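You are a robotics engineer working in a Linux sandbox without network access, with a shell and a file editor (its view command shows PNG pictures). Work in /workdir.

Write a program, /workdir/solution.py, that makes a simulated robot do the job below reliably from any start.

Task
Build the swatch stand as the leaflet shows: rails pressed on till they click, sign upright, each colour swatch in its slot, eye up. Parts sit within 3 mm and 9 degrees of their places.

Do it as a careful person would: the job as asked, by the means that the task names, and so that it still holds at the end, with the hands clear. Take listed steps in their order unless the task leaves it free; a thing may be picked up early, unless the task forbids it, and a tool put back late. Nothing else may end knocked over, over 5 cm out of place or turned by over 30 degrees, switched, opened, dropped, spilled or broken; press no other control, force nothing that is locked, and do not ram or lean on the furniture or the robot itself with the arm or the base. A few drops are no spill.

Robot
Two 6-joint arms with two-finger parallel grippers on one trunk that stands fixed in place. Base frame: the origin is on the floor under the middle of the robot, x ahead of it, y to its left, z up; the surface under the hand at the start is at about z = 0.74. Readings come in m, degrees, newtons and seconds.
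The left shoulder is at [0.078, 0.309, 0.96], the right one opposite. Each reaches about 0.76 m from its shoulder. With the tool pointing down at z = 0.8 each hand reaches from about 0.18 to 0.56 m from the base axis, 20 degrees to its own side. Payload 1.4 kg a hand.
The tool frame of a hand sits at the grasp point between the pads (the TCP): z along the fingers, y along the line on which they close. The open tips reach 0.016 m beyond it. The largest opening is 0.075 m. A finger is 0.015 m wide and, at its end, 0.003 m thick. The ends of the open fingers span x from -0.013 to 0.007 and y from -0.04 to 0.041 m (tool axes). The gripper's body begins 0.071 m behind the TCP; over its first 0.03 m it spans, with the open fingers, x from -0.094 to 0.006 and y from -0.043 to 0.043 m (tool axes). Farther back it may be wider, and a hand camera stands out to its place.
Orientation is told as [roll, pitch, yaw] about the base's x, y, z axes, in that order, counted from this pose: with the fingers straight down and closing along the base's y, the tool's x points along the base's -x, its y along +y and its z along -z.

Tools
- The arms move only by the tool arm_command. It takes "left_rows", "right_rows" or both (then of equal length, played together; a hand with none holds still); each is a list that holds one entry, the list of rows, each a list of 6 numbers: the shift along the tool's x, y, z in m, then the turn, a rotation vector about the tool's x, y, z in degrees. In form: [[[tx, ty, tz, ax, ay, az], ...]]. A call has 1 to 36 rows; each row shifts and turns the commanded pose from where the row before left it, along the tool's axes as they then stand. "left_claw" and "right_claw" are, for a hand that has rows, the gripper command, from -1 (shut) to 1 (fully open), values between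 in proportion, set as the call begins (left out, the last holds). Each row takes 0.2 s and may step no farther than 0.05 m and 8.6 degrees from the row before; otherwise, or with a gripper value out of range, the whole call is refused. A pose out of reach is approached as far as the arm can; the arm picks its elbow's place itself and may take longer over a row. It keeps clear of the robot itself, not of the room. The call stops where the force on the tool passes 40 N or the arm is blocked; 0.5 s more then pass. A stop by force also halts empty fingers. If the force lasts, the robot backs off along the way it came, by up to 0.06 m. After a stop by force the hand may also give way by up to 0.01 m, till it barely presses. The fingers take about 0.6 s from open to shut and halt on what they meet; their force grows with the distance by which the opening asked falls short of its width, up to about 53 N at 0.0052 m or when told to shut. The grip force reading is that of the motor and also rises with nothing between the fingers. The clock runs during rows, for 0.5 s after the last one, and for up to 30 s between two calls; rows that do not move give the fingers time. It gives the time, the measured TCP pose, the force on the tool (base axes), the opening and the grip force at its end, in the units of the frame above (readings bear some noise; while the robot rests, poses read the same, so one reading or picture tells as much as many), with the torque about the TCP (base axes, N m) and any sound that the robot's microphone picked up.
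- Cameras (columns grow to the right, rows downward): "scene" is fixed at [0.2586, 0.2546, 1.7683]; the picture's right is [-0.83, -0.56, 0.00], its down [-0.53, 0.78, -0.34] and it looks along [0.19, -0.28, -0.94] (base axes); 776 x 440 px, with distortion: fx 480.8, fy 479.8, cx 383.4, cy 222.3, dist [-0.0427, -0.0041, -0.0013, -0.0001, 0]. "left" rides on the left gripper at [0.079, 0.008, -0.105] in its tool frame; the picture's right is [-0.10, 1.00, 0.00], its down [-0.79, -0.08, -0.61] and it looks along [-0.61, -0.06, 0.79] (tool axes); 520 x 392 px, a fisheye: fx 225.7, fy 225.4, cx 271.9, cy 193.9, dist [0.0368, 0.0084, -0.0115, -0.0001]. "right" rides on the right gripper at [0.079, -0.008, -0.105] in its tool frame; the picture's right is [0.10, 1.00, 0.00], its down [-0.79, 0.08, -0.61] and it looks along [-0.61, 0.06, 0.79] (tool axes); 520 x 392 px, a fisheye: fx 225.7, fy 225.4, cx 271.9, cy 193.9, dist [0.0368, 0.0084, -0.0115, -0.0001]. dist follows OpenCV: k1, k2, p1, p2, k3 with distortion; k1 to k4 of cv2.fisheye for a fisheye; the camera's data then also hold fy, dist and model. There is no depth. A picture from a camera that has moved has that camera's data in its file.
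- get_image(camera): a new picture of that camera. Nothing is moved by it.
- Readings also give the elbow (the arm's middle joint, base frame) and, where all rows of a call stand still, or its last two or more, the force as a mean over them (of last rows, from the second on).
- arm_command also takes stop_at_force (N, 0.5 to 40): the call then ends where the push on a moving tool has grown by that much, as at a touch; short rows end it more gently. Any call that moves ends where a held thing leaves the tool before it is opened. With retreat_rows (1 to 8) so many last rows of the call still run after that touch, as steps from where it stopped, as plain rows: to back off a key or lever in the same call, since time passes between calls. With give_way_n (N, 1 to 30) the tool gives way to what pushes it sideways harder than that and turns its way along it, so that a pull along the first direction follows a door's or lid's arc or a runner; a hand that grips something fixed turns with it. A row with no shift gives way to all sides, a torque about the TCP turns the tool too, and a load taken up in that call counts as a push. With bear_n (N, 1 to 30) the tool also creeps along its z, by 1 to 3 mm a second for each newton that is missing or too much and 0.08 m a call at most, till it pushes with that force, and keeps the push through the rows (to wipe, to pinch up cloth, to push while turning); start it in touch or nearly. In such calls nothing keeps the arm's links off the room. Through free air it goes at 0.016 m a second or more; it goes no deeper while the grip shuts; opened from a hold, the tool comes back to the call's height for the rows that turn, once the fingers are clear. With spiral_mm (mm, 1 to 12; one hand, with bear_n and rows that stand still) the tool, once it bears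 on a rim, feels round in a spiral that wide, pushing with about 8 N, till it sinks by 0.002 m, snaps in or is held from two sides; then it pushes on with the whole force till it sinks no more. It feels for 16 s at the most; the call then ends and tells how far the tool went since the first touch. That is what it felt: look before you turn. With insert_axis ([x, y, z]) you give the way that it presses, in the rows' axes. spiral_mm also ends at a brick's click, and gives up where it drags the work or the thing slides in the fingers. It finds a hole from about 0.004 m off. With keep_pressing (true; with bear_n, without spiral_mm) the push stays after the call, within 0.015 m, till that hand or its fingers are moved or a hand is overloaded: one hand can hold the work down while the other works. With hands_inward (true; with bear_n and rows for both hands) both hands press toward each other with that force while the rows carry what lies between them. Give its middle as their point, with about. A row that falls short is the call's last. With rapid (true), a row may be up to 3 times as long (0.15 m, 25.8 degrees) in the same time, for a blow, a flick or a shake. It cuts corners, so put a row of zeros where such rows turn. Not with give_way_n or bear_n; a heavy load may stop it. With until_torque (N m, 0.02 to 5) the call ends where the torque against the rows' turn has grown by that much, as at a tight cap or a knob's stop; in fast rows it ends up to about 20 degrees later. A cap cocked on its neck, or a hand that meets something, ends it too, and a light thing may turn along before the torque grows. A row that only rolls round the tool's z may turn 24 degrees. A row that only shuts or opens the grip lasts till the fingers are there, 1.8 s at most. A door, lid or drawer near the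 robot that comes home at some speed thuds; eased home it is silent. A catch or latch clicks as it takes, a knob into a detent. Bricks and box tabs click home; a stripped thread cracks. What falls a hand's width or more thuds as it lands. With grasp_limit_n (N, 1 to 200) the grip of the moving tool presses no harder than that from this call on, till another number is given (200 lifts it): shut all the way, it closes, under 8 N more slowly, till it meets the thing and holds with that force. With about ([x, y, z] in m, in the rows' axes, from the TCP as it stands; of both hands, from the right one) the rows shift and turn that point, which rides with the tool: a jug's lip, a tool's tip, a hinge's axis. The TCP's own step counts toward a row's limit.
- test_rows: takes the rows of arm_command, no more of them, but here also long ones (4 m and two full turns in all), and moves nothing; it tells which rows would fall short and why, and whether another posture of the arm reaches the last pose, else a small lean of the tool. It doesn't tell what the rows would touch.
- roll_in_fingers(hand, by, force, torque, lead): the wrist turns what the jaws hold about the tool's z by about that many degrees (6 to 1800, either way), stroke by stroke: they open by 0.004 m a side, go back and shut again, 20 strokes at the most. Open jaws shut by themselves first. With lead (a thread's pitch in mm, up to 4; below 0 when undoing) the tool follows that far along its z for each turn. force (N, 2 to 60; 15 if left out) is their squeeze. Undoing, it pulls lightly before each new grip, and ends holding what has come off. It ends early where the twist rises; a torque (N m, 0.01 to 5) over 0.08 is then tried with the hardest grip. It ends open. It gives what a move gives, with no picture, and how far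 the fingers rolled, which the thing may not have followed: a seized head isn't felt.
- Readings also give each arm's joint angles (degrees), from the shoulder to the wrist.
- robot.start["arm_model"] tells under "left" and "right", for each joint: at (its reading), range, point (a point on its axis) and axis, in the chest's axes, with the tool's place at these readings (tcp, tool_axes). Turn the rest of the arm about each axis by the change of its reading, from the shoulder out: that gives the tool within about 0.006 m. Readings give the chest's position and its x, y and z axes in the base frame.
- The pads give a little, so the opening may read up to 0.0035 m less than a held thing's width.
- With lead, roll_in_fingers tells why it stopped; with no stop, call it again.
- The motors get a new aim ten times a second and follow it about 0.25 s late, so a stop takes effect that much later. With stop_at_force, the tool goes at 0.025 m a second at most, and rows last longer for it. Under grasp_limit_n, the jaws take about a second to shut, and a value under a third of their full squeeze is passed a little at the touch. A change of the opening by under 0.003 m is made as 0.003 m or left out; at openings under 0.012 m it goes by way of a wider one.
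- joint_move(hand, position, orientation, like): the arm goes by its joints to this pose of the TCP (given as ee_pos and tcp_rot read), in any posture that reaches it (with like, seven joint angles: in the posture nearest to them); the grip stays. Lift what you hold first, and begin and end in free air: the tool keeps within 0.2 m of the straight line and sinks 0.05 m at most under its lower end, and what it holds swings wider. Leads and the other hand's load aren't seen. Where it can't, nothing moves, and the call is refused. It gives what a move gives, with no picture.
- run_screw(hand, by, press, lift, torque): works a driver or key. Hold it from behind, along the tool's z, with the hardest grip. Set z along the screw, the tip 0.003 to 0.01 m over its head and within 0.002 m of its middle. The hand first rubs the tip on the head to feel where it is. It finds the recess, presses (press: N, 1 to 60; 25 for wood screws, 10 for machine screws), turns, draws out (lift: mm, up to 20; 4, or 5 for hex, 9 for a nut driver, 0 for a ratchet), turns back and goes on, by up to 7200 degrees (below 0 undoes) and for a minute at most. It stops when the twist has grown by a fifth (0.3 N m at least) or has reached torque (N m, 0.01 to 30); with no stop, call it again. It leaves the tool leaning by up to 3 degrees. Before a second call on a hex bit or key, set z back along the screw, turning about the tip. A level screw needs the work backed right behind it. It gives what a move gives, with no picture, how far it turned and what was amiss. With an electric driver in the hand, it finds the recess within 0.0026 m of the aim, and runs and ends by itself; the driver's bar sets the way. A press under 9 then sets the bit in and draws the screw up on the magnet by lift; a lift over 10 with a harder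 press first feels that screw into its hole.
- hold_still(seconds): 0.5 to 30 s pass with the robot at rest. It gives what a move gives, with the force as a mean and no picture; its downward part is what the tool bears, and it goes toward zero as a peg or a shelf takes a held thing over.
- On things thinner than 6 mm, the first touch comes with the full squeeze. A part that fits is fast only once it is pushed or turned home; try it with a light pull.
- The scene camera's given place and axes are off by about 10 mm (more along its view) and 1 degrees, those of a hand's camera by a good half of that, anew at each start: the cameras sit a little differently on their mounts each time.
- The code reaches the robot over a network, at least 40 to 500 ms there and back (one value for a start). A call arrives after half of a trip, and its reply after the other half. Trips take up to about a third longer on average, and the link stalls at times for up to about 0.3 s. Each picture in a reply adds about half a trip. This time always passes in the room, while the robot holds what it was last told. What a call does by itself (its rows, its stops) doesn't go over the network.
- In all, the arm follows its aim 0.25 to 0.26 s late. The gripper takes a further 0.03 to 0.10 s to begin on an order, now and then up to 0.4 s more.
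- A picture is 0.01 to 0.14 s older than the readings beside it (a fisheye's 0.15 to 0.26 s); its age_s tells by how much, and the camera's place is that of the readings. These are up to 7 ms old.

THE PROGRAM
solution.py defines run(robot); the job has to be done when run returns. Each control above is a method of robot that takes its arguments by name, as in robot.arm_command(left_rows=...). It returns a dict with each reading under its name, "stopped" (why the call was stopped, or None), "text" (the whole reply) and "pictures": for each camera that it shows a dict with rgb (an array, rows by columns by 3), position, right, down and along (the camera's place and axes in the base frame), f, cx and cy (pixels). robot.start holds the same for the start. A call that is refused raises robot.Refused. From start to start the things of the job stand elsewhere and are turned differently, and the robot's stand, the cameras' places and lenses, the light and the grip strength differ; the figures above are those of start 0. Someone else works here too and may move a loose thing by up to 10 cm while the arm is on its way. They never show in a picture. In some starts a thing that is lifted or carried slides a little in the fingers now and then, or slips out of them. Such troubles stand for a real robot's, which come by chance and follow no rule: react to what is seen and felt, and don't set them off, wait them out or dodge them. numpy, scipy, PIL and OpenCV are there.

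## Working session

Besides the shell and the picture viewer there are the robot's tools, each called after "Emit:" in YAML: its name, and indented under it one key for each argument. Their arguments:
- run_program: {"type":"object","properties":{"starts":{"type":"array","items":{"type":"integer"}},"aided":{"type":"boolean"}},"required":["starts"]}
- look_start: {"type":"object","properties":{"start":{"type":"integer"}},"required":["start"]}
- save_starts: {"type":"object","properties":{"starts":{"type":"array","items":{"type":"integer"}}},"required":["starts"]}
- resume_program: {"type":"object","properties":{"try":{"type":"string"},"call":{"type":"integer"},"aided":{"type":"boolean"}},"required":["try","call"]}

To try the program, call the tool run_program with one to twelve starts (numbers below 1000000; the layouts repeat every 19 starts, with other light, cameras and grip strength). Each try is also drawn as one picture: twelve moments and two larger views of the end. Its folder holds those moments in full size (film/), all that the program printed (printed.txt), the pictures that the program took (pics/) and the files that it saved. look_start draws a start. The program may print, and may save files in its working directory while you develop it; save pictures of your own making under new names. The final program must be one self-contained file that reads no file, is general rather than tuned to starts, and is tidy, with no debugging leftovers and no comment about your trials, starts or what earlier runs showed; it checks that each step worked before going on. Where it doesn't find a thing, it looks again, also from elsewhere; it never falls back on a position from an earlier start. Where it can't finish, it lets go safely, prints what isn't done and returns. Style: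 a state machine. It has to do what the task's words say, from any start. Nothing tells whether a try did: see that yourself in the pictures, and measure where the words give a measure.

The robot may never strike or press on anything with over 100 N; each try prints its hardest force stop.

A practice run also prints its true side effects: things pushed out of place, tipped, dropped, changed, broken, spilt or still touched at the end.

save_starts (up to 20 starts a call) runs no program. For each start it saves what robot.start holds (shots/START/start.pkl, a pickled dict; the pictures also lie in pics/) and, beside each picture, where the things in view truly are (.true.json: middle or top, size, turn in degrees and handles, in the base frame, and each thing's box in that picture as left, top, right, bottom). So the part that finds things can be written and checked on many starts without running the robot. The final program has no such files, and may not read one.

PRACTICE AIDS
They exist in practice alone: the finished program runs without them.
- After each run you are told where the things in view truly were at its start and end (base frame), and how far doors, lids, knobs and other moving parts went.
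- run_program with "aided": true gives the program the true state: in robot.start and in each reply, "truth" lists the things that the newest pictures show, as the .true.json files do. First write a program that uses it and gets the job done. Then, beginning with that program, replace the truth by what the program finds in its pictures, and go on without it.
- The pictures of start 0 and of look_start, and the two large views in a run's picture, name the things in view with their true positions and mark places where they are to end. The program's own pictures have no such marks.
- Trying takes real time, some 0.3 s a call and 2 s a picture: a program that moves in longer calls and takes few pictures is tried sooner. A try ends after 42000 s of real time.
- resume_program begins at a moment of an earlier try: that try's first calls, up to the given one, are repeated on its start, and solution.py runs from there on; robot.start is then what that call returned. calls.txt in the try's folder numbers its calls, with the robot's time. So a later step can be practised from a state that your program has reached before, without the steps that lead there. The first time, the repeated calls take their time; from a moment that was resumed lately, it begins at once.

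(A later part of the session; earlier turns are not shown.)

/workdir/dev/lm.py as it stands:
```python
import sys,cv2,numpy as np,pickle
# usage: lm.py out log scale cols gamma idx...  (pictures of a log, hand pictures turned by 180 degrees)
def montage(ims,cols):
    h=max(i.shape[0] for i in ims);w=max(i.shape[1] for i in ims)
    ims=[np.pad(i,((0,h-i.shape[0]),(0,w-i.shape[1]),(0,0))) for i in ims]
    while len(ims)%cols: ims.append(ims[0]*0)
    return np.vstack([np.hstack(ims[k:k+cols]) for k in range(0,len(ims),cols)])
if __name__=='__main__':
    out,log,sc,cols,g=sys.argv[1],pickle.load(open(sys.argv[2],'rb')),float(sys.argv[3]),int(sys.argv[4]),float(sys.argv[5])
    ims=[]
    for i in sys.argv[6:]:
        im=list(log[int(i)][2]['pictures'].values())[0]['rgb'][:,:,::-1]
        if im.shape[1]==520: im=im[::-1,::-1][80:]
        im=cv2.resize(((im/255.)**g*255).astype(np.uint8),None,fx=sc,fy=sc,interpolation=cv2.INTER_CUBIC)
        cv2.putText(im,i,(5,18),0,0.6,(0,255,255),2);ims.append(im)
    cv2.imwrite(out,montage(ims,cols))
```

```bash
cd /workdir; sed -n 1,330p src/c_job.py
```

```text
from b_rig import *

# ---------------------------------------------------------------- the job

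LEAN = 20
WORK_PLACE, WORK_YAW = np.array([345, -5, TABLE_Z]), 180
PUSHED = spread((1.5, 1.5, 0), (0, 0, 0.6))
FALLEN = spread((5, 5, 5), (4, 3, 3))
IN_SLOT = spread((0.5, 0.3, 0.2), (2.5, 0.5, 1))
IN_TRAY = IN_SLOT[[1, 0, 2, 4, 3, 5]]
IN_JAWS = spread((1.0, 0.15, 1.0), (0.5, 1.0, 0.5))
SLID = spread((0.5, 0.05, 0.5), (0.1, 0.5, 0.1))
CLICKED = spread(0.3, (0.5, 0.1, 0.1))
LET_GO = spread((0.6, 0.4, 3), (3, 1, 1))
HAND_OVER_X, HAND_OVER_Z = 420, 900
FEELING_SPOTS = ((0, 0), (0, 2), (0, -2), (2.5, -1), (2.5, 1.5), (-2.5, 1), (-2.5, -1.5), (0, -4), (0, 4))
COLOUR_NAMES = [name for row in ROWS.values() for name in row]
PATIENCE = 8


def resting_poses(rail, centre, yaws):
    """A rail standing and lying on either side, for each yaw."""
    rests = [np.eye(4)] + [pose((0, side * rail.height / 2, 11), rx(90 * side)) for side in (-1, 1)]
    return [[pose(centre, rz(yaw)) @ rest for yaw in yaws] for rest in rests]


def lying(part):
    return abs(part.T[2, 2]) < 0.7


def rest_frame(part):
    """A frame under the middle of a resting part (in its own axes, z up), and its width and height there."""
    if not lying(part):
        return np.eye(4), part.width, part.height
    side = np.sign(part.T[2, 1])
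    return pose((0, -side * part.width / 2, part.height / 2), rx(-90 * side)), part.height, part.width


def side_room(points, bodies):
    """Least level distance from the points to anything that rises above them."""
    least = 25.0
    for body in bodies:
        out = body.outside(points)
        gaps = np.linalg.norm(np.maximum(out[..., :2], 0), axis=2) + np.minimum(out[..., :2].max(2), 0)
        least = min(least, np.where(out[..., 2] < 0, gaps, least).min())
    return least


class Grasp:
    """A tool pose T in a part's axes, with the way back from it and the width that the jaws will meet."""

    def __init__(self, arm, part, T, back, width, poor):
        self.arm, self.part, self.T, self.back, self.width, self.poor = arm, part, T, back, width, poor
        self.opening = self.cost = None

    def before(self, step):
        return self.part.T @ shifted(self.T, self.back * step)


class Job(Rig):
    """The state machine: each state is a method that returns the next one, or raises Trouble."""

    def __init__(self, robot):
        super().__init__(robot)
        self.plinth, self.sign = make_plinth(self.belief), make_sign(self.belief)
        self.trays = {arm: make_tray(self.belief) for arm in self.arms}
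        self.rails = {name: make_rail(self.belief, name) for name in ("low", "middle", "high")}
        self.swatches = [make_swatch(self.belief) for _ in COLOUR_NAMES]
        self.views, self.colours, self.todo, self.done, self.lost = {}, [], [], [], []
        self.arm, self.troubles, self.slides, self.placing, self.homes = None, 0, 0, False, {}

    # ------------------------------------------------------------ finding things

    def park(self, arm):
        place = tool_pose((330, 340 * arm.side, 930 + 60 * (arm.held is self.sign)), 0, 10)
        if distance(arm.T, place)[0] > 25:
            self.travel(arm, place)

    def middle(self):
        return np.mean([tray.T[1, 3] for tray in self.trays.values()])

    def calibrate(self):
        """Finds how each camera sits on its hand from pictures of the fingers."""
        for arm in self.arms:
            self.move(arm, tool_pose((310, 330 * arm.side, 900), 0, 0), opening=75)
            for opening in (75, 30):
                self.grip(arm, opening)
                view = self.look(arm)
                fit(view, [arm], lambda: Marks.on_fingers(view), 0.4)
        return self.find_trays

    def find_trays(self):
        for arm, tray in self.trays.items():
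            if tray not in self.scene:
                self.find_tray(arm, tray)
        leaflet = make_leaflet(self.belief)
        leaflet.mean = pose(np.mean([tray.T[:3, 3] for tray in self.trays.values()], 0))
        self.unseen.append(leaflet)
        return self.find_parts

    def find_tray(self, arm, tray):
        """Finds a tray and the colours of its swatches, and keeps three pictures of it."""
        for x, y, yaw in ((430, 300, 0), (400, 240, 15), (400, 370, -15), (470, 300, 0)):
            self.move(arm, tool_pose((x, y * arm.side, 970), yaw * arm.side, 15), opening=75)
            view = self.look(arm)
            poses = [pose((545, 305 * arm.side, TABLE_Z), rz(turn)) for turn in range(-15, 16, 3)]
            if hunt([view], tray, [], poses, grid(140, 180, 5, 5), 0.85, bonus=swatch_contrast):
                break
        else:
            raise Trouble(f"the {arm.name} tray is not to be seen")
        swatches = self.swatches[len(self.colours):][:len(TRAY_PLACES)]
        for swatch, place in zip(swatches, TRAY_PLACES):
            swatch.put(tray, pose((*place, TRAY_FLOOR), rz(-90)), IN_TRAY)
            self.colours.append(upper_colour(view, swatch))
        for swatch, name in zip(self.swatches, name_colours(self.colours, COLOUR_NAMES)):
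            swatch.name, swatch.colour[:] = name + " swatch", COLOURS[name]
        self.note([s.name for s in swatches], np.array(self.colours[-6:]).round().tolist())
        self.scene += [tray, *swatches]
        self.views[tray] = []
        for spot, yaw in ((None, 0), ((-45, 10, 150), 70), ((-45, -10, 150), -70)):
            if spot:
                self.move(arm, self.within_reach(arm, tool_pose(apply(tray.T, spot), yaw, 10)))
                view = self.look(arm)
            if self.see(view, *family(tray, self.scene)):
                view.camera = Pin(tray, view.camera.T)
                self.views[tray].append(view)
        self.move(arm, tool_pose((330, 340 * arm.side, 930), 0, 10))

    def find_parts(self):
        """Finds the sign and the rails in the pictures of the trays."""
        def stand_sign(tray):
            self.sign.put(tray, pose((SIGN_STRIP_X, 0, TRAY_FLOOR), rz(-90)), IN_TRAY)
            return sum(Marks.on_bodies(view, [self.sign], self.scene + [self.sign]).score() for view in self.views[tray])

        self.note("sign", [stand_sign(t) for t in self.trays.values()])
        tray = max(self.trays.values(), key=stand_sign)
        stand_sign(tray)
        tray.box((SIGN_STRIP_X - 7, -95, TRAY_FLOOR), (SIGN_STRIP_X + 7, 95, STRIP_TOP), "tray")
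        self.scene.append(self.sign)
        for rail in self.rails.values():
            rail.mean = pose((500, self.middle(), TABLE_Z))
            start, results = self.belief.save(), []
            for tray, views in self.views.items():
                for poses in resting_poses(rail, apply(tray.T, (55, 0, TRAY_FLOOR)), yaw_of(tray.T) + np.arange(-114, -65, 6)):
                    score = hunt(views, rail, self.scene, poses, grid(65, 36, 4, 6, tray.T[:3, :3]), 0.4, tries=2)
                    results.append((score, self.belief.save()))
                    self.belief.restore(start)
            score, found = max(results, key=lambda result: result[0])
            self.belief.restore(found)
            (self.scene if score else self.lost).append(rail)
        self.views = {}
        return self.read_leaflet

    def read_leaflet(self):
        """Gives each part its seat and puts the parts in the leaflet's order."""
        for row, rail in self.rails.items():
            rail.holder, rail.seat = self.plinth, pose((0, RAIL_Y[row], RAIL_Z))
        named = {swatch.name: swatch for swatch in self.swatches}
        self.todo = list(self.rails.values())
        for row, names in ROWS.items():
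            for name, x in zip(names, SLOT_X):
                swatch = named[name + " swatch"]
                swatch.holder, swatch.seat = self.rails[row], pose((x, 0, RAIL_HEIGHT[row] - SLOT_DEPTH))
                self.todo.append(swatch)
        self.sign.holder, self.sign.seat = self.plinth, pose((0, RIDGE_Y, RIDGE_TOP - RIDGE_DEPTH))
        self.todo.append(self.sign)
        return self.find_plinth

    def find_plinth(self):
        self.plinth.mean = pose((470, self.middle(), TABLE_Z))
        for arm in self.arms:
            self.move(arm, tool_pose((460, self.middle() + 70 * arm.side, 950), -25 * arm.side, 25))
            view = self.look(arm)
            self.see(view, *family(self.trays[arm], self.scene))
            poses = [self.plinth.T @ pose(rotation=rz(yaw)) for yaw in range(0, 360, 6)]
            if self.plinth in self.scene:
                self.see(view, self.plinth)
            elif hunt([view], self.plinth, self.scene, poses, grid(170, 130, 8, 8), 0.55, blur=3):
                self.scene.append(self.plinth)
            self.park(arm)
        if self.plinth not in self.scene:
            self.lost.insert(0, self.plinth)
        return self.search

    def look_around(self, place, thing):
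        """Pictures of a place from up to three sides, each tied to the things that are known there."""
        views, known = [], [body for body in self.scene if body not in family(thing, self.scene)]
        for arm in sorted((arm for arm in self.arms if not arm.held), key=lambda arm: np.linalg.norm(arm.base - place)):
            bearing = np.degrees(np.arctan2(*(place - arm.base)[1::-1])) + 7 * self.troubles - 15
            for turn in (0, 60, -60):
                T = self.within_reach(arm, looking_at(place, bearing + turn, 20, 290))
                if len(views) < 3 and arm.room(T) > 0 and clearance(apply(T, gripper_points(75)), self.obstacles(arm)) > 12:
                    self.park(self.other(arm))
                    self.travel(arm, T, 75)
                    views.append(self.look(arm))
                    for holder in (body for body in (*self.trays.values(), self.plinth) if body in known):
                        self.see(views[-1], *family(holder, known))
                    views[-1].camera = Pin(self.ground, views[-1].camera.T)
        return views

    def search(self):
        """Finds whatever is lost: first around where it was, then all over the table."""
        while self.lost:
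            thing = self.lost[0]
            last = np.r_[thing.T[:2, 3], TABLE_Z]
            others = [np.array([x, self.middle() + y, TABLE_Z]) for x in (330, 540) for y in (-300, 0, 300)]
            for place in [last] + sorted(others, key=lambda place: np.linalg.norm(place - last)):
                if self.locate(thing, place, self.look_around(place, thing)):
                    break
            else:
                raise Trouble(f"the {thing.name} is not to be seen")
            self.scene += [thing] * (thing not in self.scene)
            self.lost.remove(thing)
        return self.draw_plinth

    def locate(self, thing, place, views):
        """Looks for a thing in pictures of a place. Returns whether it was found."""
        guesses, sigma, need = [thing.T], FALLEN, 0.5
        if thing.kind == "rail":
            poses = sum(resting_poses(thing, place + 4 * UP, range(0, 180, 6)), [])
        elif thing.kind in ("plinth", "tray"):
            turns = range(0, 360, 6) if thing is self.plinth else range(-24, 25, 4)
            poses, sigma = [pose(place, rz(yaw_of(thing.T) + turn)) for turn in turns], ON_LEVEL
        else:
            poses = []
        if thing.holder:
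            guesses.append(thing.holder.T @ thing.seat)
        for view in views:
            guesses += distinct(scan(view, family(thing, self.scene), [], poses, grid(140, 140, 7, 7), 3), 8)
        score = choose(views, thing, self.scene, guesses, sigma, need) if views else 0
        self.note("located", thing.name, score, thing.T[:3, 3], yaw_of(thing.T), thing.T[:3, 2])
        return score > 0

    def observe(self, arm, part):
        """Takes a picture, fits the things near the hand and then the part. Returns how well that fits."""
        view = self.look(arm)
        needed = self.plinth if part.parent in self.arms and part is self.arm.held and self.placing else part.parent
        for holder in (*self.trays.values(), self.plinth):
            bodies = [body for body in family(holder, self.scene) if body is not part]
            if holder is not part and (needed in bodies or np.linalg.norm((holder.T - arm.T)[:2, 3]) < 200):
                if not self.follow(view, bodies, [k * PUSHED for k in ((0, 1, 5) if needed in bodies else (0,))]) and needed in bodies:
                    raise Trouble(f"the {holder.name} is not where it was", holder)
        if part.parent in self.arms:
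            edge_on = part.parent is arm and part.kind != "rail"
            return self.follow(view, [part], [k * SLID for k in ((0,) if edge_on else (1, 5, 12, 25))], TIPS)
        return self.follow(view, family(part, self.scene), [k * PUSHED for k in ((0,) if part.parent else (0, 1, 5))])

    # ------------------------------------------------------------ setting the plinth

    def work_room(self, T):
        """The least margin with which both hands reach the seats of a plinth that stands at T."""
        places = [(x, RAIL_Y[row], RAIL_Z + RAIL_HEIGHT[row] + 90) for row in ("low", "high") for x in SLOT_X[::3]]
        places += [(8, RAIL_Y[row], RAIL_Z + 4) for row in self.rails if self.rails[row] in self.todo]
        return min(arm.room(T @ tips_at(place, 180, LEAN)) for place in places for arm in self.arms)

    def work_pose(self):
        """Where the plinth is best worked on: between the trays, its front to the left."""
        rim = np.array([(x, y, 6) for x in np.linspace(-210, 105, 22) for y in np.linspace(-92, 92, 13)])
        things = [body for body in self.scene if not body.parent and body is not self.plinth]
        poses = [pose(WORK_PLACE + step, rz(WORK_YAW)) for step in sorted(grid(20, 100, 10, 10), key=np.linalg.norm)]
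        return max(poses, key=lambda T: min(self.work_room(T), 20) + 5 * min(side_room(apply(T, rim), things), 10))

    def plinth_way(self, goal):
        start = self.plinth.T
        if abs(wrap(WORK_YAW - yaw_of(start))) < 15 and start[0, 3] < goal[0, 3] + 30:
            return between(start, goal, 10, 3)
        open_place = pose((WORK_PLACE[0] + 20, self.middle(), TABLE_Z), start[:3, :3])
        turned = pose(open_place[:3, 3], goal[:3, :3])
        return between(start, open_place, 10, 5) + between(open_place, turned, 10, 5) + between(turned, goal, 10, 5)

    def plan_slide(self, body, way):
        """A hold on one of its bars that takes a body far along its way, and how far."""
        plans, free = [], [arm for arm in self.arms if not arm.held]
        for arm, (bar, width), x, yaw, lean, tilt in product(free, body.bars, (0, -35, 35, -70, 70, -88, 88), (0, 180), (LEAN, 5, 35), range(-24, 25, 8)):
            grasp = Grasp(arm, body, bar @ tips_at((x, 0, 0.2 * abs(tilt)), yaw, lean, tilt), UP, width, False)
            room = min(arm.room(grasp.before(0)), arm.room(grasp.before(30)))
            if room > 5:
                steps = next((k for k, T in enumerate(way) if arm.room(T @ grasp.T) < 8 or tilt and T[0, 3] < WORK_PLACE[0] + 90), len(way))
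                worth = min(steps, 25) + 0.3 * steps + 5 * (steps == len(way)) - abs(tilt) - abs(x) / 20 - abs(lean - LEAN) / 10 + min(room, 20) / 10
                plans.append((worth, steps, grasp))
        for _, steps, grasp in sorted(plans, key=lambda plan: -plan[0]):
            grasp.opening = grasp.width + 22
            points = gripper_points(grasp.opening)
            if steps and min(clearance(apply(grasp.before(step), points), self.obstacles(grasp.arm)) for step in (0, 25)) > 0:
                return grasp, steps
        raise Trouble(f"there is no way to slide the {body.name}", body)

    def slide(self, body, way):
        """Slides the plinth or a tray over the table, as far along a way as one hold allows."""
        grasp, steps = self.plan_slide(body, way)
        self.note("plan", body.name, grasp.arm.name, steps, len(way), grasp.T[:3, 3], grasp.T[:3, 2], way[-1][:2, 3])
        arm, across = grasp.arm, unit(grasp.T[:3, 1] * (1, 1, 0))
        self.park(self.other(arm))
        self.close_in(grasp, 85)
        self.shut(grasp)
        held = inv(body.T) @ arm.T
        held = shifted(held, across * (across @ (grasp.T - held)[:3, 3]))
        self.move(arm, *[shifted(T @ held, UP) for T in way[:steps]], pace=15, free=False)
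        at = arm.T @ inv(held)
        body.put(None, pose((*at[:2, 3], TABLE_Z), rz(yaw_of(at))), ON_LEVEL)
        self.grip(arm, grasp.opening)
        self.move(arm, self.within_reach(arm, shifted(arm.T, 60 * UP)))
        if not self.observe(arm, body):
            raise Trouble(f"the {body.name} did not come along", body)

    def draw_plinth(self):
        """Slides and turns the plinth until both hands can work on it."""
        goal, turn = self.work_pose(), abs(wrap(WORK_YAW - yaw_of(self.plinth.T)))
        self.note("room", self.work_room(goal), self.work_room(self.plinth.T), turn)
        if turn < 8 and self.work_room(self.plinth.T) > min(self.work_room(goal) - 8, 15) - 2 * self.slides:
            return self.next_part
        self.count_slide()
        self.slide(self.plinth, self.plinth_way(goal))
        for arm in self.arms:
            self.park(arm)
        return self.draw_plinth

    def count_slide(self):
        self.slides += 1
        if self.slides > 16:
            raise Trouble("sliding does not bring things within reach")

    def draw_tray(self):
        """Slides a tray nearer, until the next part can be drawn straight up out of its slot."""
        part = self.todo[0]
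        tray, start = part.parent, part.parent.mean
        rim = np.array([(x, y, 6) for x in np.linspace(-127, 127, 13) for y in (-135, 135)])
        for length, bearing in product(range(10, 200, 10), (0, -15, 15, -30, 30)):
            step = -rz(bearing)[:, 0]
            tray.mean = shifted(start, length * step)
```

```bash
cd /workdir; sed -n 330,645p src/c_job.py
```

```text
            tray.mean = shifted(start, length * step)
            if side_room(apply(tray.T, rim), [self.plinth]) > 0 and self.plan_grasp(part, 1.5 + length / 50):
                break
        else:
            tray.mean = start
            raise Trouble("there is no way to take the " + part.name, part)
        tray.mean = start
        self.homes.setdefault(tray, start)
        self.count_slide()
        self.slide(tray, between(start, shifted(start, (length + 10) * step), 10, 3))
        return self.pick

    def return_trays(self):
        """Slides the trays that were drawn nearer back to where they stood."""
        for tray, home in self.homes.items():
            if distance(tray.T, home)[0] > 20:
                self.count_slide()
                self.slide(tray, between(tray.T, home, 10, 3))
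                return self.return_trays
        return self.inspect

    # ------------------------------------------------------------ taking parts

    def next_part(self):
        if not self.todo:
            return self.return_trays
        part = self.todo[0]
        if part.parent not in self.arms:
            return self.pick
        self.arm = part.parent
        return self.hand_over if abs(part.mean[2, 2]) < 0.5 else self.carry

    def grasps(self, part):
        """Ways to take a part from above, cheapest first: cost, place, bite, yaw, lean and tilt."""
        if part.kind == "rail":
            deepest = min(rest_frame(part)[2] - 3, 22)
            spots = (55, 70, 85) if lying(part) else (0, 30, 60)
            places = {side * x: (x - spots[0]) / 10 for x in spots for side in (-1, 1)}
        else:
            deepest, places = dict(swatch=14, sign=16)[part.kind], {0: 0}
        tilts = (-3, 0, 3) if part.parent else range(-33, 34, 3)
        return sorted((places[x] + abs(tilt) / 2 + abs(lean - LEAN) / 8 + 12 * (deepest / bite - 1), x, bite, yaw, lean, tilt)
                      for x, bite, yaw, lean, tilt in product(places, np.linspace(deepest, 3, 6), (0, 180), (LEAN, 5, -10), tilts))

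    def serves(self, grasp):
        """Whether a grasp suits what comes after it."""
        arm, part, T = grasp.arm, grasp.part, grasp.T
        if lying(part):
            return T[0, 3] * T[0, 0] < 0 and T[2, 1] * arm.side < 0
        if grasp.poor:
            return part.kind == "rail"
        if part is not self.sign and T[0, 0] < 0:
            T = pose(rotation=rz(180)) @ T
        return T[0, 0] > 0 and arm.room(part.holder.T @ part.seat @ self.upright(T)) > 0

    @staticmethod
    def upright(T):
        """A grasp as it is once the jaws have set the part's faces along their own."""
        return tips_at(apply(T, TIPS), 180, -np.degrees(np.arcsin(T[2, 0])))

    def plan_grasp(self, part, least=np.inf):
        """The cheapest grasp of a part that is within reach and clear of its neighbours, if there is one."""
        rest, width, height = rest_frame(part)
        best, things = None, self.scene + self.unseen
        for (cost, x, bite, yaw, lean, tilt), arm in product(self.grasps(part), self.arms):
            if cost >= least:
                break
            grasp = Grasp(arm, part, rest @ tips_at((x, 0, height - bite - width / 2 * abs(rx(tilt)[2, 1])), yaw, lean, tilt),
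                          rest[:3, :3] @ rz(yaw) @ rx(tilt) @ UP, width, bite < 7 or abs(x) > 30 and not lying(part))
            way = [grasp.before(step) for step in (0, 10, 25)]
            if min(arm.room(way[0]), arm.room(way[2])) < 3 or not self.serves(grasp):
                continue
            for opening in np.minimum(width + np.array([16, 10, 24]), 75):
                gap = min(clearance(apply(T, gripper_points(opening)), things) for T in way)
                total = cost + 4 * max(0, 2.5 - gap) ** 2 + 0.2 * max(0, 6 - gap) + max(0, 3 - arm.room(way[0]) / 10)
                if gap > 0 and total < least:
                    best, least, grasp.opening, grasp.cost = grasp, total, opening, total
                    self.info = (x, bite, yaw, lean, tilt, gap)
        return best

    def close_in(self, grasp, far=60):
        """Brings the open jaws around a part, guided by pictures."""
        arm, part = grasp.arm, grasp.part
        self.travel(arm, self.within_reach(arm, grasp.before(far)), grasp.opening)
        for step, within in ((25, 2.5), (0, 1.5), (None, None)):
            if not self.observe(arm, part) and part.kind in ("rail", "plinth"):
                raise Trouble(f"the {part.name} is not where it was", part)
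            if step == 0:
                self.settle(arm, grasp.before(25), 2.5, 1)
            if step is not None:
                self.move(arm, grasp.before(step), pace=10 + step)
        self.settle(arm, grasp.before(0), 1.5, 2)

    def shut(self, grasp):
        self.grip(grasp.arm, 0)
        if not grasp.width - 3 < grasp.arm.opening < grasp.width + 6:
            self.grip(grasp.arm, grasp.opening)
            raise Trouble(f"the {grasp.part.name} is not between the fingers", grasp.part)

    def take(self, grasp):
        """Shuts the jaws, which sets the part's faces along their own."""
        arm, part = grasp.arm, grasp.part
        self.shut(grasp)
        T = inv(arm.T) @ part.T
        face = T[:3, np.abs(T[1, :3]).argmax()]
        turn = Rotation.align_vectors([(0, 1, 0)], [face * np.sign(face[1])])[0].as_matrix()
        T = shifted(pose(rotation=turn) @ shifted(T, -TIPS), TIPS)
        T[1, 3] -= apply(T, (0, 0, part.height / 2))[1]
        part.put(arm, T, IN_JAWS)
        arm.held, arm.grip_width = part, grasp.width

    def let_go(self, arm, holder, sigma):
        part, arm.held = arm.held, None
        part.put(holder, inv(holder.T) @ part.T if holder else part.T, sigma)
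        self.grip(arm, min(arm.grip_width + 14, 75))

    def pick(self):
        part, self.placing = self.todo[0], False
        in_tray = part.parent in self.trays.values()
        grasp = self.plan_grasp(part, 8 if in_tray else np.inf)
        if not grasp and in_tray:
            return self.draw_tray
        if not grasp:
            raise Trouble("there is no way to take the " + part.name, part)
        self.note("grasp", part.name, grasp.cost, grasp.arm.name, grasp.opening, np.round(self.info, 1))
        arm = self.arm = grasp.arm
        self.park(self.other(arm))
        self.close_in(grasp)
        self.take(grasp)
        if grasp.poor:
            return self.pull_free
        start = arm.T
        self.move(arm, self.within_reach(arm, shifted(start, 18 * UP)), pace=6, free=False, rest=0)
        self.move(arm, self.within_reach(arm, shifted(start, 65 * UP)), rest=1)
        return self.next_part

    def pull_free(self):
        """Slides a rail that is hemmed in to where the fingers have room beside it."""
        arm, part = self.arm, self.arm.held
        held, start, things = part.mean, part.T, self.obstacles(arm)
        foot = apply(start @ rest_frame(part)[0], [(x, y * rest_frame(part)[1], 5) for x in np.linspace(-99, 99, 23) for y in (-0.5, 0.5)])
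        least, shift, part.parent = np.inf, np.zeros(3), None
        for step in sorted(grid(20, 30, 20, 10, rz(yaw_of(start))), key=np.linalg.norm)[1:]:
            if arm.room(shifted(arm.T, step)) > 2 and min(side_room(foot + step * share, things) for share in (0.5, 1)) > 2:
                part.mean = shifted(start, step)
                grasp = self.plan_grasp(part, least - 1)
                if grasp:
                    least, shift = grasp.cost, step
        part.parent, part.mean = arm, held
        self.note("pull", shift, least)
        self.move(arm, shifted(arm.T, shift), pace=6, free=False)
        self.let_go(arm, None, ON_LEVEL)
        self.move(arm, self.within_reach(arm, shifted(arm.T, 50 * UP)))
        self.observe(arm, part)
        return self.pick

    def hand_over(self):
        """Turns a rail that lay on its side halfway up and lets the other hand take it by its faces."""
        giver, taker, rail = self.arm, self.other(self.arm), self.arm.held
        along = np.sign(rail.mean[0, 0])
        place = pose((HAND_OVER_X, 0, HAND_OVER_Z), rx(45 * giver.side) @ rz(180 if along > 0 else 0))
        self.travel(giver, place @ inv(rail.mean))
        self.observe(giver, rail)
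        grasp = Grasp(taker, rail, tips_at((8 * along, 0, rail.height - min(rail.height - 3, 20)), 180 if along > 0 else 0, LEAN), UP, rail.width, False)
        grasp.opening = rail.width + 20
        self.close_in(grasp, 70)
        self.take(grasp)
        giver.held = None
        self.grip(giver, min(giver.grip_width + 24, 75))
        self.move(giver, giver.T @ pose((0, 0, -40)), giver.T @ pose((0, 0, -90)), pace=15)
        self.park(giver)
        self.observe(taker, rail)
        return self.next_part

    # ------------------------------------------------------------ placing parts

    def over_seat(self, part, height):
        """The tool pose that holds a part this far above its seat."""
        return part.holder.T @ shifted(part.seat, height * UP) @ inv(part.mean)

    def offset(self, part):
        """Shift (mm) and turn (degrees) of a part from its seat, in its holder's axes."""
        step = difference(part.seat, inv(part.holder.T) @ part.T)
        return np.r_[step[:3], np.degrees(step[3:])]

    def carry(self):
        """Brings a part over its seat, while the other hand watches how it sits in the fingers."""
        arm, part, self.placing = self.arm, self.arm.held, True
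        if part is not self.sign and self.over_seat(part, 0)[0, 0] > 0:
            part.mean = part.mean @ pose(rotation=rz(180))
        watcher = self.other(arm)
        self.travel(arm, self.within_reach(arm, self.over_seat(part, part.depth + 55)))
        self.travel(watcher, watching(apply(part.T, (0, 0, 20)), watcher.side), 0)
        seen = self.observe(watcher, part)
        self.observe(arm, part)
        self.move(arm, self.over_seat(part, part.depth + 15))
        seen += self.observe(watcher, part)
        self.observe(arm, part)
        if not seen and self.troubles < 2:
            raise Trouble(f"the {part.name} is not to be seen in the fingers")
        return self.insert

    def insert(self):
        arm, part = self.arm, self.arm.held
        self.clicks = 0
        self.move(arm, self.over_seat(part, part.depth + 4))
        self.observe(arm, part)
        self.note("off", self.offset(part))
        self.settle(arm, self.over_seat(part, part.depth + 4), 1.2, 2)
        if distance(arm.T, self.over_seat(part, part.depth + 4))[0] > 6:
            raise Trouble(f"the {part.name} cannot be brought over its seat")
        self.move(arm, self.over_seat(part, 0), pace=3, free=False)
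        self.note("in", self.offset(part))
        return self.feel

    def feel(self):
        """Circles and twists a part that stands on the rim, at one spot after the other, till it sinks in."""
        arm, part = self.arm, self.arm.held
        rim, spots = self.offset(part)[2], list(FEELING_SPOTS)
        while (here := self.offset(part))[2] > part.depth - 5.5:
            if not spots:
                raise Trouble(f"the {part.name} does not go in")
            spot = spots.pop(0)
            middle = np.r_[here[:2] if here[2] < min(rim - 0.8, part.depth - 2) else spot, min(here[2], part.depth)]
            way = [pose(middle + 2 * rz(angle)[:, 1], rz(2 * np.sin(np.radians(1.5 * angle)))) for angle in range(0, 481, 30)]
            self.move(arm, *[part.holder.T @ part.seat @ T @ inv(part.mean) for T in (*way, pose(middle))], load=4.5)
            self.note("felt", spot, self.offset(part))
        return self.press if part.kind == "rail" else self.release

    def press(self):
        for force in (29, 37):
            if not self.clicks:
                self.push(self.arm, [*np.linspace(5, force, 7), force, force, force / 2, 2])
        if not self.clicks:
            raise Trouble(f"the {self.arm.held.name} does not click")
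        return self.release

    def release(self):
        arm, part = self.arm, self.arm.held
        self.plinth.loosen(PUSHED)
        self.move(arm, shifted(arm.T, -self.offset(part)[2] * UP), free=False)
        self.note("let go", self.offset(part))
        self.let_go(arm, part.holder, IN_SLOT)
        part.put(part.holder, part.seat, CLICKED if part.kind == "rail" else LET_GO)
        self.move(arm, shifted(arm.T, 45 * UP), pace=15)
        return self.check

    def in_place(self, part):
        """Looks at a part from the stand's front."""
        left = self.arms[0]
        T = watching(apply(part.T, (0, 0, part.height - 5)), left.side)
        if distance(left.T, T)[0] > 25:
            self.travel(left, T, 0)
        seen, offset = self.observe(left, part), self.offset(part)
        self.note("left", seen, offset)
        return seen and np.all(np.abs(offset) < (2.5, 2.5, 4, 8.5, 5, 5))

    def check(self):
        part = self.todo[0]
        if not self.in_place(part):
            raise Trouble(f"the {part.name} is not in its place", part)
        if part.kind == "rail":
            self.plinth.bars.append((shifted(part.seat, max(part.height - 16, 4) * UP), part.width))
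        self.done.append(self.todo.pop(0))
        self.troubles = 0
        return self.next_part

    # ------------------------------------------------------------ ending and recovering

    def inspect(self):
        """Looks at every loose part of the finished stand once more."""
        self.park(self.arms[1])
        for part in sorted((part for part in self.done if part.kind != "rail"), key=lambda part: part.seat[0, 3]):
            part.put(part.holder, part.seat, LET_GO)
            if not self.in_place(part):
                self.done.remove(part)
                self.todo.append(part)
                raise Trouble(f"the {part.name} has left its place", part)
        return self.finish

    def finish(self):
        for arm in self.arms:
            self.park(arm)
        print("Not done: " + ", ".join(part.name for part in self.todo) if self.todo else "The stand is built.")

    def back_off(self):
        """Gets both hands clear; what they hold stays in them."""
        for arm in sorted(self.arms, key=lambda arm: bool(arm.held)):
            if arm.held:
                self.move(arm, self.within_reach(arm, shifted(arm.T, 50 * UP)), pace=15)
            elif clearance(apply(arm.T, gripper_points(round(arm.opening))), self.scene) < 20:
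                self.move(arm, self.within_reach(arm, shifted(arm.T, -50 * arm.T[:3, 2])), pace=15)
            self.park(arm)
        return self.search if self.todo or self.done else self.find_trays

    def note(self, *words):
        pass

    def step(self, state):
        return state()

    def run(self, state=None):
        state = state or self.calibrate
        while state:
            try:
                state = self.step(state)
            except Trouble as trouble:
                self.note("TROUBLE", trouble)
                self.troubles += 1
                if trouble.lost and trouble.lost.parent not in self.arms and trouble.lost not in self.lost:
                    self.lost.append(trouble.lost)
                state = self.back_off if self.troubles <= PATIENCE else self.finish if self.troubles == PATIENCE + 1 else None
```

```bash
cd /workdir; cat dev/devw.py dev/rp.py dev/sm.py dev/pv.py dev/s3.py
```

```text
"""development wrapper: logs calls, fits and checkpoints"""
import sys,os,time,pickle,json,traceback,glob
os.environ['OMP_NUM_THREADS']=os.environ['OPENBLAS_NUM_THREADS']='1'
sys.path[:0]=['/workdir/src','/workdir/dev']
import a_base,b_rig,c_job
from c_job import *
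cv2.setNumThreads(1)
np.set_printoptions(precision=1,suppress=True,linewidth=220)
SKIP=2;N=[0];LAST=[None];JOB=[None];IM={}
def say(*a):
    with open('say.txt','a') as f: print(*[round(float(x),2) if isinstance(x,(float,np.floating)) else x for x in a],file=f)
class Proxy:
    def __init__(s,robot): s.robot=robot;s.start=robot.start;s.Refused=robot.Refused
    def __getattr__(s,name):
        def f(**kw):
            r=getattr(s.robot,name)(**kw);N[0]+=1;LAST[0]=r
            rec={k:v for k,v in r.items() if k!='pictures'}
            if 'pictures' in r and r['pictures']:
                rec['pictures']={c:{**p,'rgb':cv2.imencode('.jpg',p['rgb'],[1,97,cv2.IMWRITE_JPEG_SAMPLING_FACTOR,cv2.IMWRITE_JPEG_SAMPLING_FACTOR_444])[1]} for c,p in r['pictures'].items()}
            with open('calls.pk','ab') as g: pickle.dump((N[0],name,kw,rec),g)
            return r
        return f
def overlay(view,marks,tag,q):
    n=getattr(view,'n',N[0])
    with open('marks.pk','ab') as g: pickle.dump((n,tag,q,marks.pixels.astype(np.float32),marks.agreement(marks.pixels).astype(np.float16) if len(marks) else []),g)
_fit=a_base.fit;_hunt=a_base.choose;depth=[0]
def fit(view,frames,mk,need,**k):
    rel=[inv(view.arm.T)@f.T for f in frames];R=view.arm.T[:3,:3]
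    q=_fit(view,frames,mk,need,**k)
    if not depth[0]:
        for f,A in list(zip(frames,rel))[:1]:
            d=difference(A,inv(view.arm.T)@f.T);m=mk();say('   see',getattr(view,'n',N[0]),f.name+'+'*(len(frames)>1),q,'OK' if q>=need else 'FAIL',len(m),'d',R@d[:3],np.degrees(R@d[3:]))
        overlay(view,m,frames[0].name,q)
    return q
def hunt(views,body,scene,*a,**k):
    depth[0]+=1
    try: q=_hunt(views,body,scene,*a,**k)
    finally: depth[0]-=1
    if q: say('   hunt',N[0],body.name,q,body.T[:3,3],yaw_of(body.T),'up',body.T[:3,2])
    if q:
        for v in views[:1] if len(views)==1 or body.holder else []: overlay(v,Marks.on_bodies(v,[body],list({*scene,body})),body.name,q)
    return q
for m in(a_base,b_rig,c_job): m.fit=fit;m.choose=hunt
class Dev(Job):
    def note(s,*a): say('  #',*a)
    def look(s,arm):
        v=super().look(arm);v.n=N[0];s.truth=LAST[0].get('truth');return v
    def play(s,arm,commands,opening=None,rest=3,**o):
        s.q0=arm.joints;ok=super().play(arm,commands,opening,rest,**o);r=s.reply
        ex=[l for l in r['text'].split('\n') if l.strip() and not any(l.startswith(k) for k in('time_s','left_','right_','chest','left joints','right joints'))]
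        if not getattr(s,'inmove',0) or ex or not ok: say('  ',N[0],arm.name[0],'play',o or '',arm.T[:3,3],'F',r[arm.name+'_force'],'op',arm.opening,r['stopped'] or '',ex or '')
        return ok
    def move(s,arm,*T,**o):
        s.inmove=1;dr,fr=arm.droop.copy(),arm.friction.copy()
        for t in T:
            if arm.room(t)<0: say('   !! unreachable',t[:3,3],arm.inverse(t))
        ok=super().move(arm,*T,**o);s.inmove=0;d=difference(T[-1],arm.T)
        with open('moves.pk','ab') as g: pickle.dump(dict(n=N[0],h=arm.name,q0=s.q0,q=arm.joints,goal=arm.aim(T[-1]),cmd=arm.inverse(arm.command)[0],head=arm.heading,droop=dr,fr=fr,ok=ok,o=o,held=bool(arm.held),mean=arm.mean),g)
        say('  ',N[0],arm.name[0],'to',T[-1][:3,3],'err',d[:3],np.degrees(d[3:]),'F',np.round(s.reply[arm.name+'_force']),'op',arm.opening)
        return ok
    def step(s,state):
        rb=s.robot;s.robot=None;rp=s.reply;s.reply={k:v for k,v in rp.items() if k!='pictures'}
        vw=s.views;s.views={}
        c=s.__class__;s.__class__=Dev;pickle.dump((s,state.__name__),open(f'ck_{N[0]:04d}_{state.__name__}.pk','wb'));s.robot=rb;s.__class__=c;s.views=vw
        say('==',N[0],state.__name__,'t',s.reply['time_s'],'cpu',time.process_time())
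        if state.__name__=='back_off' and s.todo and SKIP and s.troubles>=SKIP and not any(a.held for a in s.arms) and s.todo[0].kind=='swatch':
            p=s.todo.pop(0);s.troubles=0;say('  # SKIP',p.name);s.lost=[t for t in s.lost if t is not p];s.scene.remove(p)
            if not s.todo: return s.finish
        return super().step(state)
def resume(robot):
    """the checkpoint whose clock matches robot.start, if any"""
    if not os.path.exists('/workdir/dev/resume.txt'): return None
    for f in open('/workdir/dev/resume.txt').read().split():
        for g in glob.glob('/workdir/runs/'+f):
            s,name=pickle.load(open(g,'rb'))
            if robot.start.get('time_s',1)>0:
                N[0]=int(os.path.basename(g).split('_')[1]);return s,name
def run(robot,cls=Dev,first=None):
    p=Proxy(robot);got=resume(robot)
    if got: s,name=got;s.__class__=cls;s.robot=p;state=getattr(s,first or name)
    else: s=cls(p);state=None
    try: s.run(state)
    except Exception: say(traceback.format_exc());print(traceback.format_exc()[-150:])
    for a in s.arms: say(a.name,'off',np.degrees(a.mean[:6]),'sag',np.degrees(a.mean[6:12]),'fr',a.friction,'mount',a.camera.mean[:3,3])
    say('end',N[0],'t',s.reply['time_s'],'cpu',time.process_time(),'plinth',s.plinth.T[:3,3],yaw_of(s.plinth.T))
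"""replay helpers"""
from pv import *
sys.path.insert(0,'/workdir/src');from c_job import *
import devw;sys.modules['wrap']=devw
np.set_printoptions(precision=2,suppress=True,linewidth=200)
def ck(d,n=None):
    fs=sorted(glob.glob(d+'/ck_*'));fs=[f for f in fs if n is None or int(os.path.basename(f).split('_')[1])<=n];f=fs[-1]
    return pickle.load(open(f,'rb'))[0],int(os.path.basename(f).split('_')[1])
def picture(r,name): p=r['pictures'][name];return {**p,'rgb':cv2.imdecode(p['rgb'],1)}
def rebuild(s):
    """today's geometry on an old checkpoint"""
    B=Belief()
    for b in s.scene+s.unseen+[s.plinth,s.sign]: b.normals=getattr(b,'normals',np.eye(3));b.kind=getattr(b,'kind',b.name)
    for b,new in [(s.plinth,make_plinth(B)),(s.sign,make_sign(B))]+[(r,make_rail(B,k)) for k,r in s.rails.items()]+[(w,make_swatch(B)) for w in s.swatches]:
        if new.name=='swatch': new.colour[:]=b.colour[0]
        for a in('normals','low','high','colour','points','tangents','holes'): setattr(b,a,getattr(new,a))
def calls(d):
    if d not in CALLS: CALLS[d]={k:(nm,kw,r) for k,nm,kw,r in recs(d+'/calls.pk')}
    return CALLS[d]
def states(run,name):
    d=folder(run);fs=sorted(glob.glob(d+'/ck_*'),key=os.path.getmtime);N=[int(os.path.basename(f).split('_')[1]) for f in fs]+[10**6]
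    return [(f,N[i],N[i+1]) for i,f in enumerate(fs) if f.endswith(name+'.pk')]
class Rep:
    def get_image(s,camera): return {'pictures':{camera:picture(s.r,camera)}}
def replay(f,n0,n1):
    """job, and (n, arm) for each picture of the state; job.look(arm) then gives that picture"""
    s=pickle.load(open(f,'rb'))[0];rebuild(s);s.__class__=Job;s.robot=Rep();C=calls(os.path.dirname(f));s.play=lambda *a,**k:True
    def gen():
        for k in range(n0+1,min(n1,max(C))+1):
            nm,kw,r=C[k]
            if nm!='get_image':
                for a in s.arms:a.read(r)
            elif not(k+2 in C and C[k+2][1]==kw and all(not any(x) for x in list(C[k+1][1].values())[0][0])):
                s.robot.r=r;yield k,[a for a in s.arms if a.name==kw['camera']][0]
    return s,gen()
def around(view,body,half=45,sc=5,text='',scene=None):
    c=np.clip(view.project(apply(body.T,(0,0,body.height/2))).astype(int),half,(520-half,392-half))
    return draw(view,[Marks.on_bodies(view,[body],scene or [body])],sc,(*(c-half),*(c+half)),text)
def quiet():
    for m in(devw.a_base,devw.b_rig,devw.c_job): m.fit=devw._fit;m.choose=devw._hunt
CALLS={}
def case(run,n):
    """job state just before picture n (earlier pictures since the checkpoint are skipped), and the view"""
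    d=folder(run);s,n0=ck(d,n-1);rebuild(s)
    if d not in CALLS: CALLS[d]={k:(nm,kw,r) for k,nm,kw,r in recs(d+'/calls.pk')}
    for k in range(n0+1,n):
        nm,kw,r=CALLS[d][k]
        if nm!='get_image':
            for a in s.arms:a.read(r)
    nm,kw,r=CALLS[d][n];arm=[a for a in s.arms if a.name==kw['camera']][0]
    return s,arm,View(arm,picture(r,arm.name),s.scene)
def draw(view,marks,sc=3,crop=(40,20,480,280),text=''):
    im=cv2.resize(view.rgb[:,:,::-1].astype(np.uint8),None,fx=sc,fy=sc,interpolation=cv2.INTER_CUBIC)
    for m in marks:
        for u,g in zip(m.pixels,m.agreement(m.pixels) if len(m) else []): cv2.circle(im,tuple(((u+.5)*sc*16-8).astype(int)),int(6+3*sc),(0,255,0) if g>.4 else (0,0,255),-1,cv2.LINE_AA,4)
    x0,y0,x1,y1=[int(c*sc) for c in crop];im=np.ascontiguousarray(im[y0:y1,x0:x1][::-1,::-1]);cv2.putText(im,text,(5,16),0,.5,(0,255,255),1);return im
"""sm.py run [v]: one line per part"""
import sys,glob,re
for d in sorted(glob.glob(f'/workdir/runs/{sys.argv[1]}*')):
    L=open(d+'/say.txt').read().split('\n');print('**',d.split('/')[-1]);line='';n=0;cur=None
    for l in L:
        if l.startswith('=='): n=l.split()[1];st=l.split()[2]
        if '# grasp' in l:
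            w=l.split();line+=f" ; {n} {w[2][:4]}{'R' if w[3]=='rail' else ''} {[x for x in w if x in('left','right')][0][0]}"
        elif '# in ' in l: line+=' in'+re.findall(r'-?[\d.]+',l)[2]
        elif '# felt' in l: line+=' f'+re.findall(r'-?[\d.]+',l)[4]
        elif '# left' in l: w=re.findall(r'-?[\d.]+',l);line+=f' |{w[0]} z{w[3]} r{w[4]}' if st!='inspect' else f' i{w[0][1:]}/{w[3]}'
        elif 'heard' in l: line+=' <'+re.search(r"heard: ([^']*)",l)[1]+'>'
        elif 'TROUBLE' in l: line+=f' !{n} {st}: '+l.split('TROUBLE ')[1]+'!'
        elif '# located' in l: line+=' loc '+' '.join(l.split()[2:5])
        elif '# SKIP' in l: line+=' SKIP'
        elif '# plan' in l: line+=' draw-'+l.split()[2][0]
        elif 'stopped' in l: line+=' STOP@'+l.split()[0]
        elif 'Error' in l or l.startswith('end'): line+='\n'+l
    print(line)
"""pv.py run scale cols idx... : logged pictures with fit marks, turned by 180 degrees -> v/a.png ; idx may be n, n:x0,y0,x1,y1 ; -n = no marks"""
import sys,pickle,cv2,numpy as np,glob,os
from lm import montage
def recs(p):
    out=[]
    if os.path.exists(p):
      with open(p,'rb') as f:
        while 1:
            try: out.append(pickle.load(f))
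            except EOFError: break
    return out
def folder(r): return sorted(glob.glob(f'/workdir/runs/{r}'))[-1]
def pics(d):
    return {n:{c:{**p,'rgb':p['rgb']} for c,p in r['pictures'].items()} for n,_,_,r in recs(d+'/calls.pk') if 'pictures' in r}
if __name__=='__main__':
    os.system('rm -f /workdir/v/a.png');sc,cols=float(sys.argv[2]),int(sys.argv[3]);ims=[];crop=(40,20,480,280);d=None;auto=0
    for a in [sys.argv[1]]+sys.argv[4:]:
        if 'start' in a: d=folder(a);P=pics(d);M=recs(d+'/marks.pk');continue
        if a[0]=='c': auto=int(a[1:]);continue
        if ',' in a: auto=0;crop=tuple(map(int,a.split(',')));continue
        n=min(P,key=lambda k:abs(k-abs(int(a))));p=list(P[n].values())[0];im=cv2.imdecode(p['rgb'],1)[:,:,::-1]
        im=cv2.resize(((im/255.)**.85*255).astype(np.uint8),None,fx=sc,fy=sc,interpolation=cv2.INTER_CUBIC);t=str(n)
        for k,tag,q,px,ag in {m[1]:m for m in sorted((m for m in M if m[0]==n),key=lambda m:m[2])}.values():
            if k==n and a[0]!='-':
                t+=f' {tag[:8]} {q:.2f}'
                for u,g in zip(px,ag): cv2.circle(im,tuple(((u+.5)*sc*16-8).astype(int)),int(6+3*sc),(0,255,0) if g>.4 else (0,0,255),-1,cv2.LINE_AA,4)
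        if auto:
            c=np.clip([m[3] for m in M if m[0]==n and len(m[3])][-1].mean(0).astype(int),auto,(520-auto,392-auto));crop=(*(c-auto),*(c+auto))
        x0,y0,x1,y1=[int(c*sc) for c in crop];im=np.ascontiguousarray(im[y0:y1,x0:x1][::-1,::-1]);cv2.putText(im,t,(5,16),0,.5,(0,255,255),1);ims.append(im)
    cv2.imwrite('/workdir/v/a.png',montage(ims,cols))
from rp import *
d=folder(sys.argv[1]);lo,hi=int(sys.argv[2]),int(sys.argv[3]);last=-1
for f in sorted(glob.glob(d+'/ck_*'),key=os.path.getmtime):
    n=int(os.path.basename(f).split('_')[1])
    if lo<=n<=hi and n!=last:
        s,nm=pickle.load(open(f,'rb'));last=n
        e=[ (a.chain(q+a.error(q))[0]-a.chain(q)[0])[:3,3].round(0) for a in s.arms for q in [a.inverse(tool_pose((370,0,830),180 if 0 else 0,20))[0]]]
        print(n,nm,s.plinth.T[:3,3].round(0),round(yaw_of(s.plinth.T),1),'err',*e,'trays',*[t.T[:2,3].round(0) for t in s.trays.values()])
```

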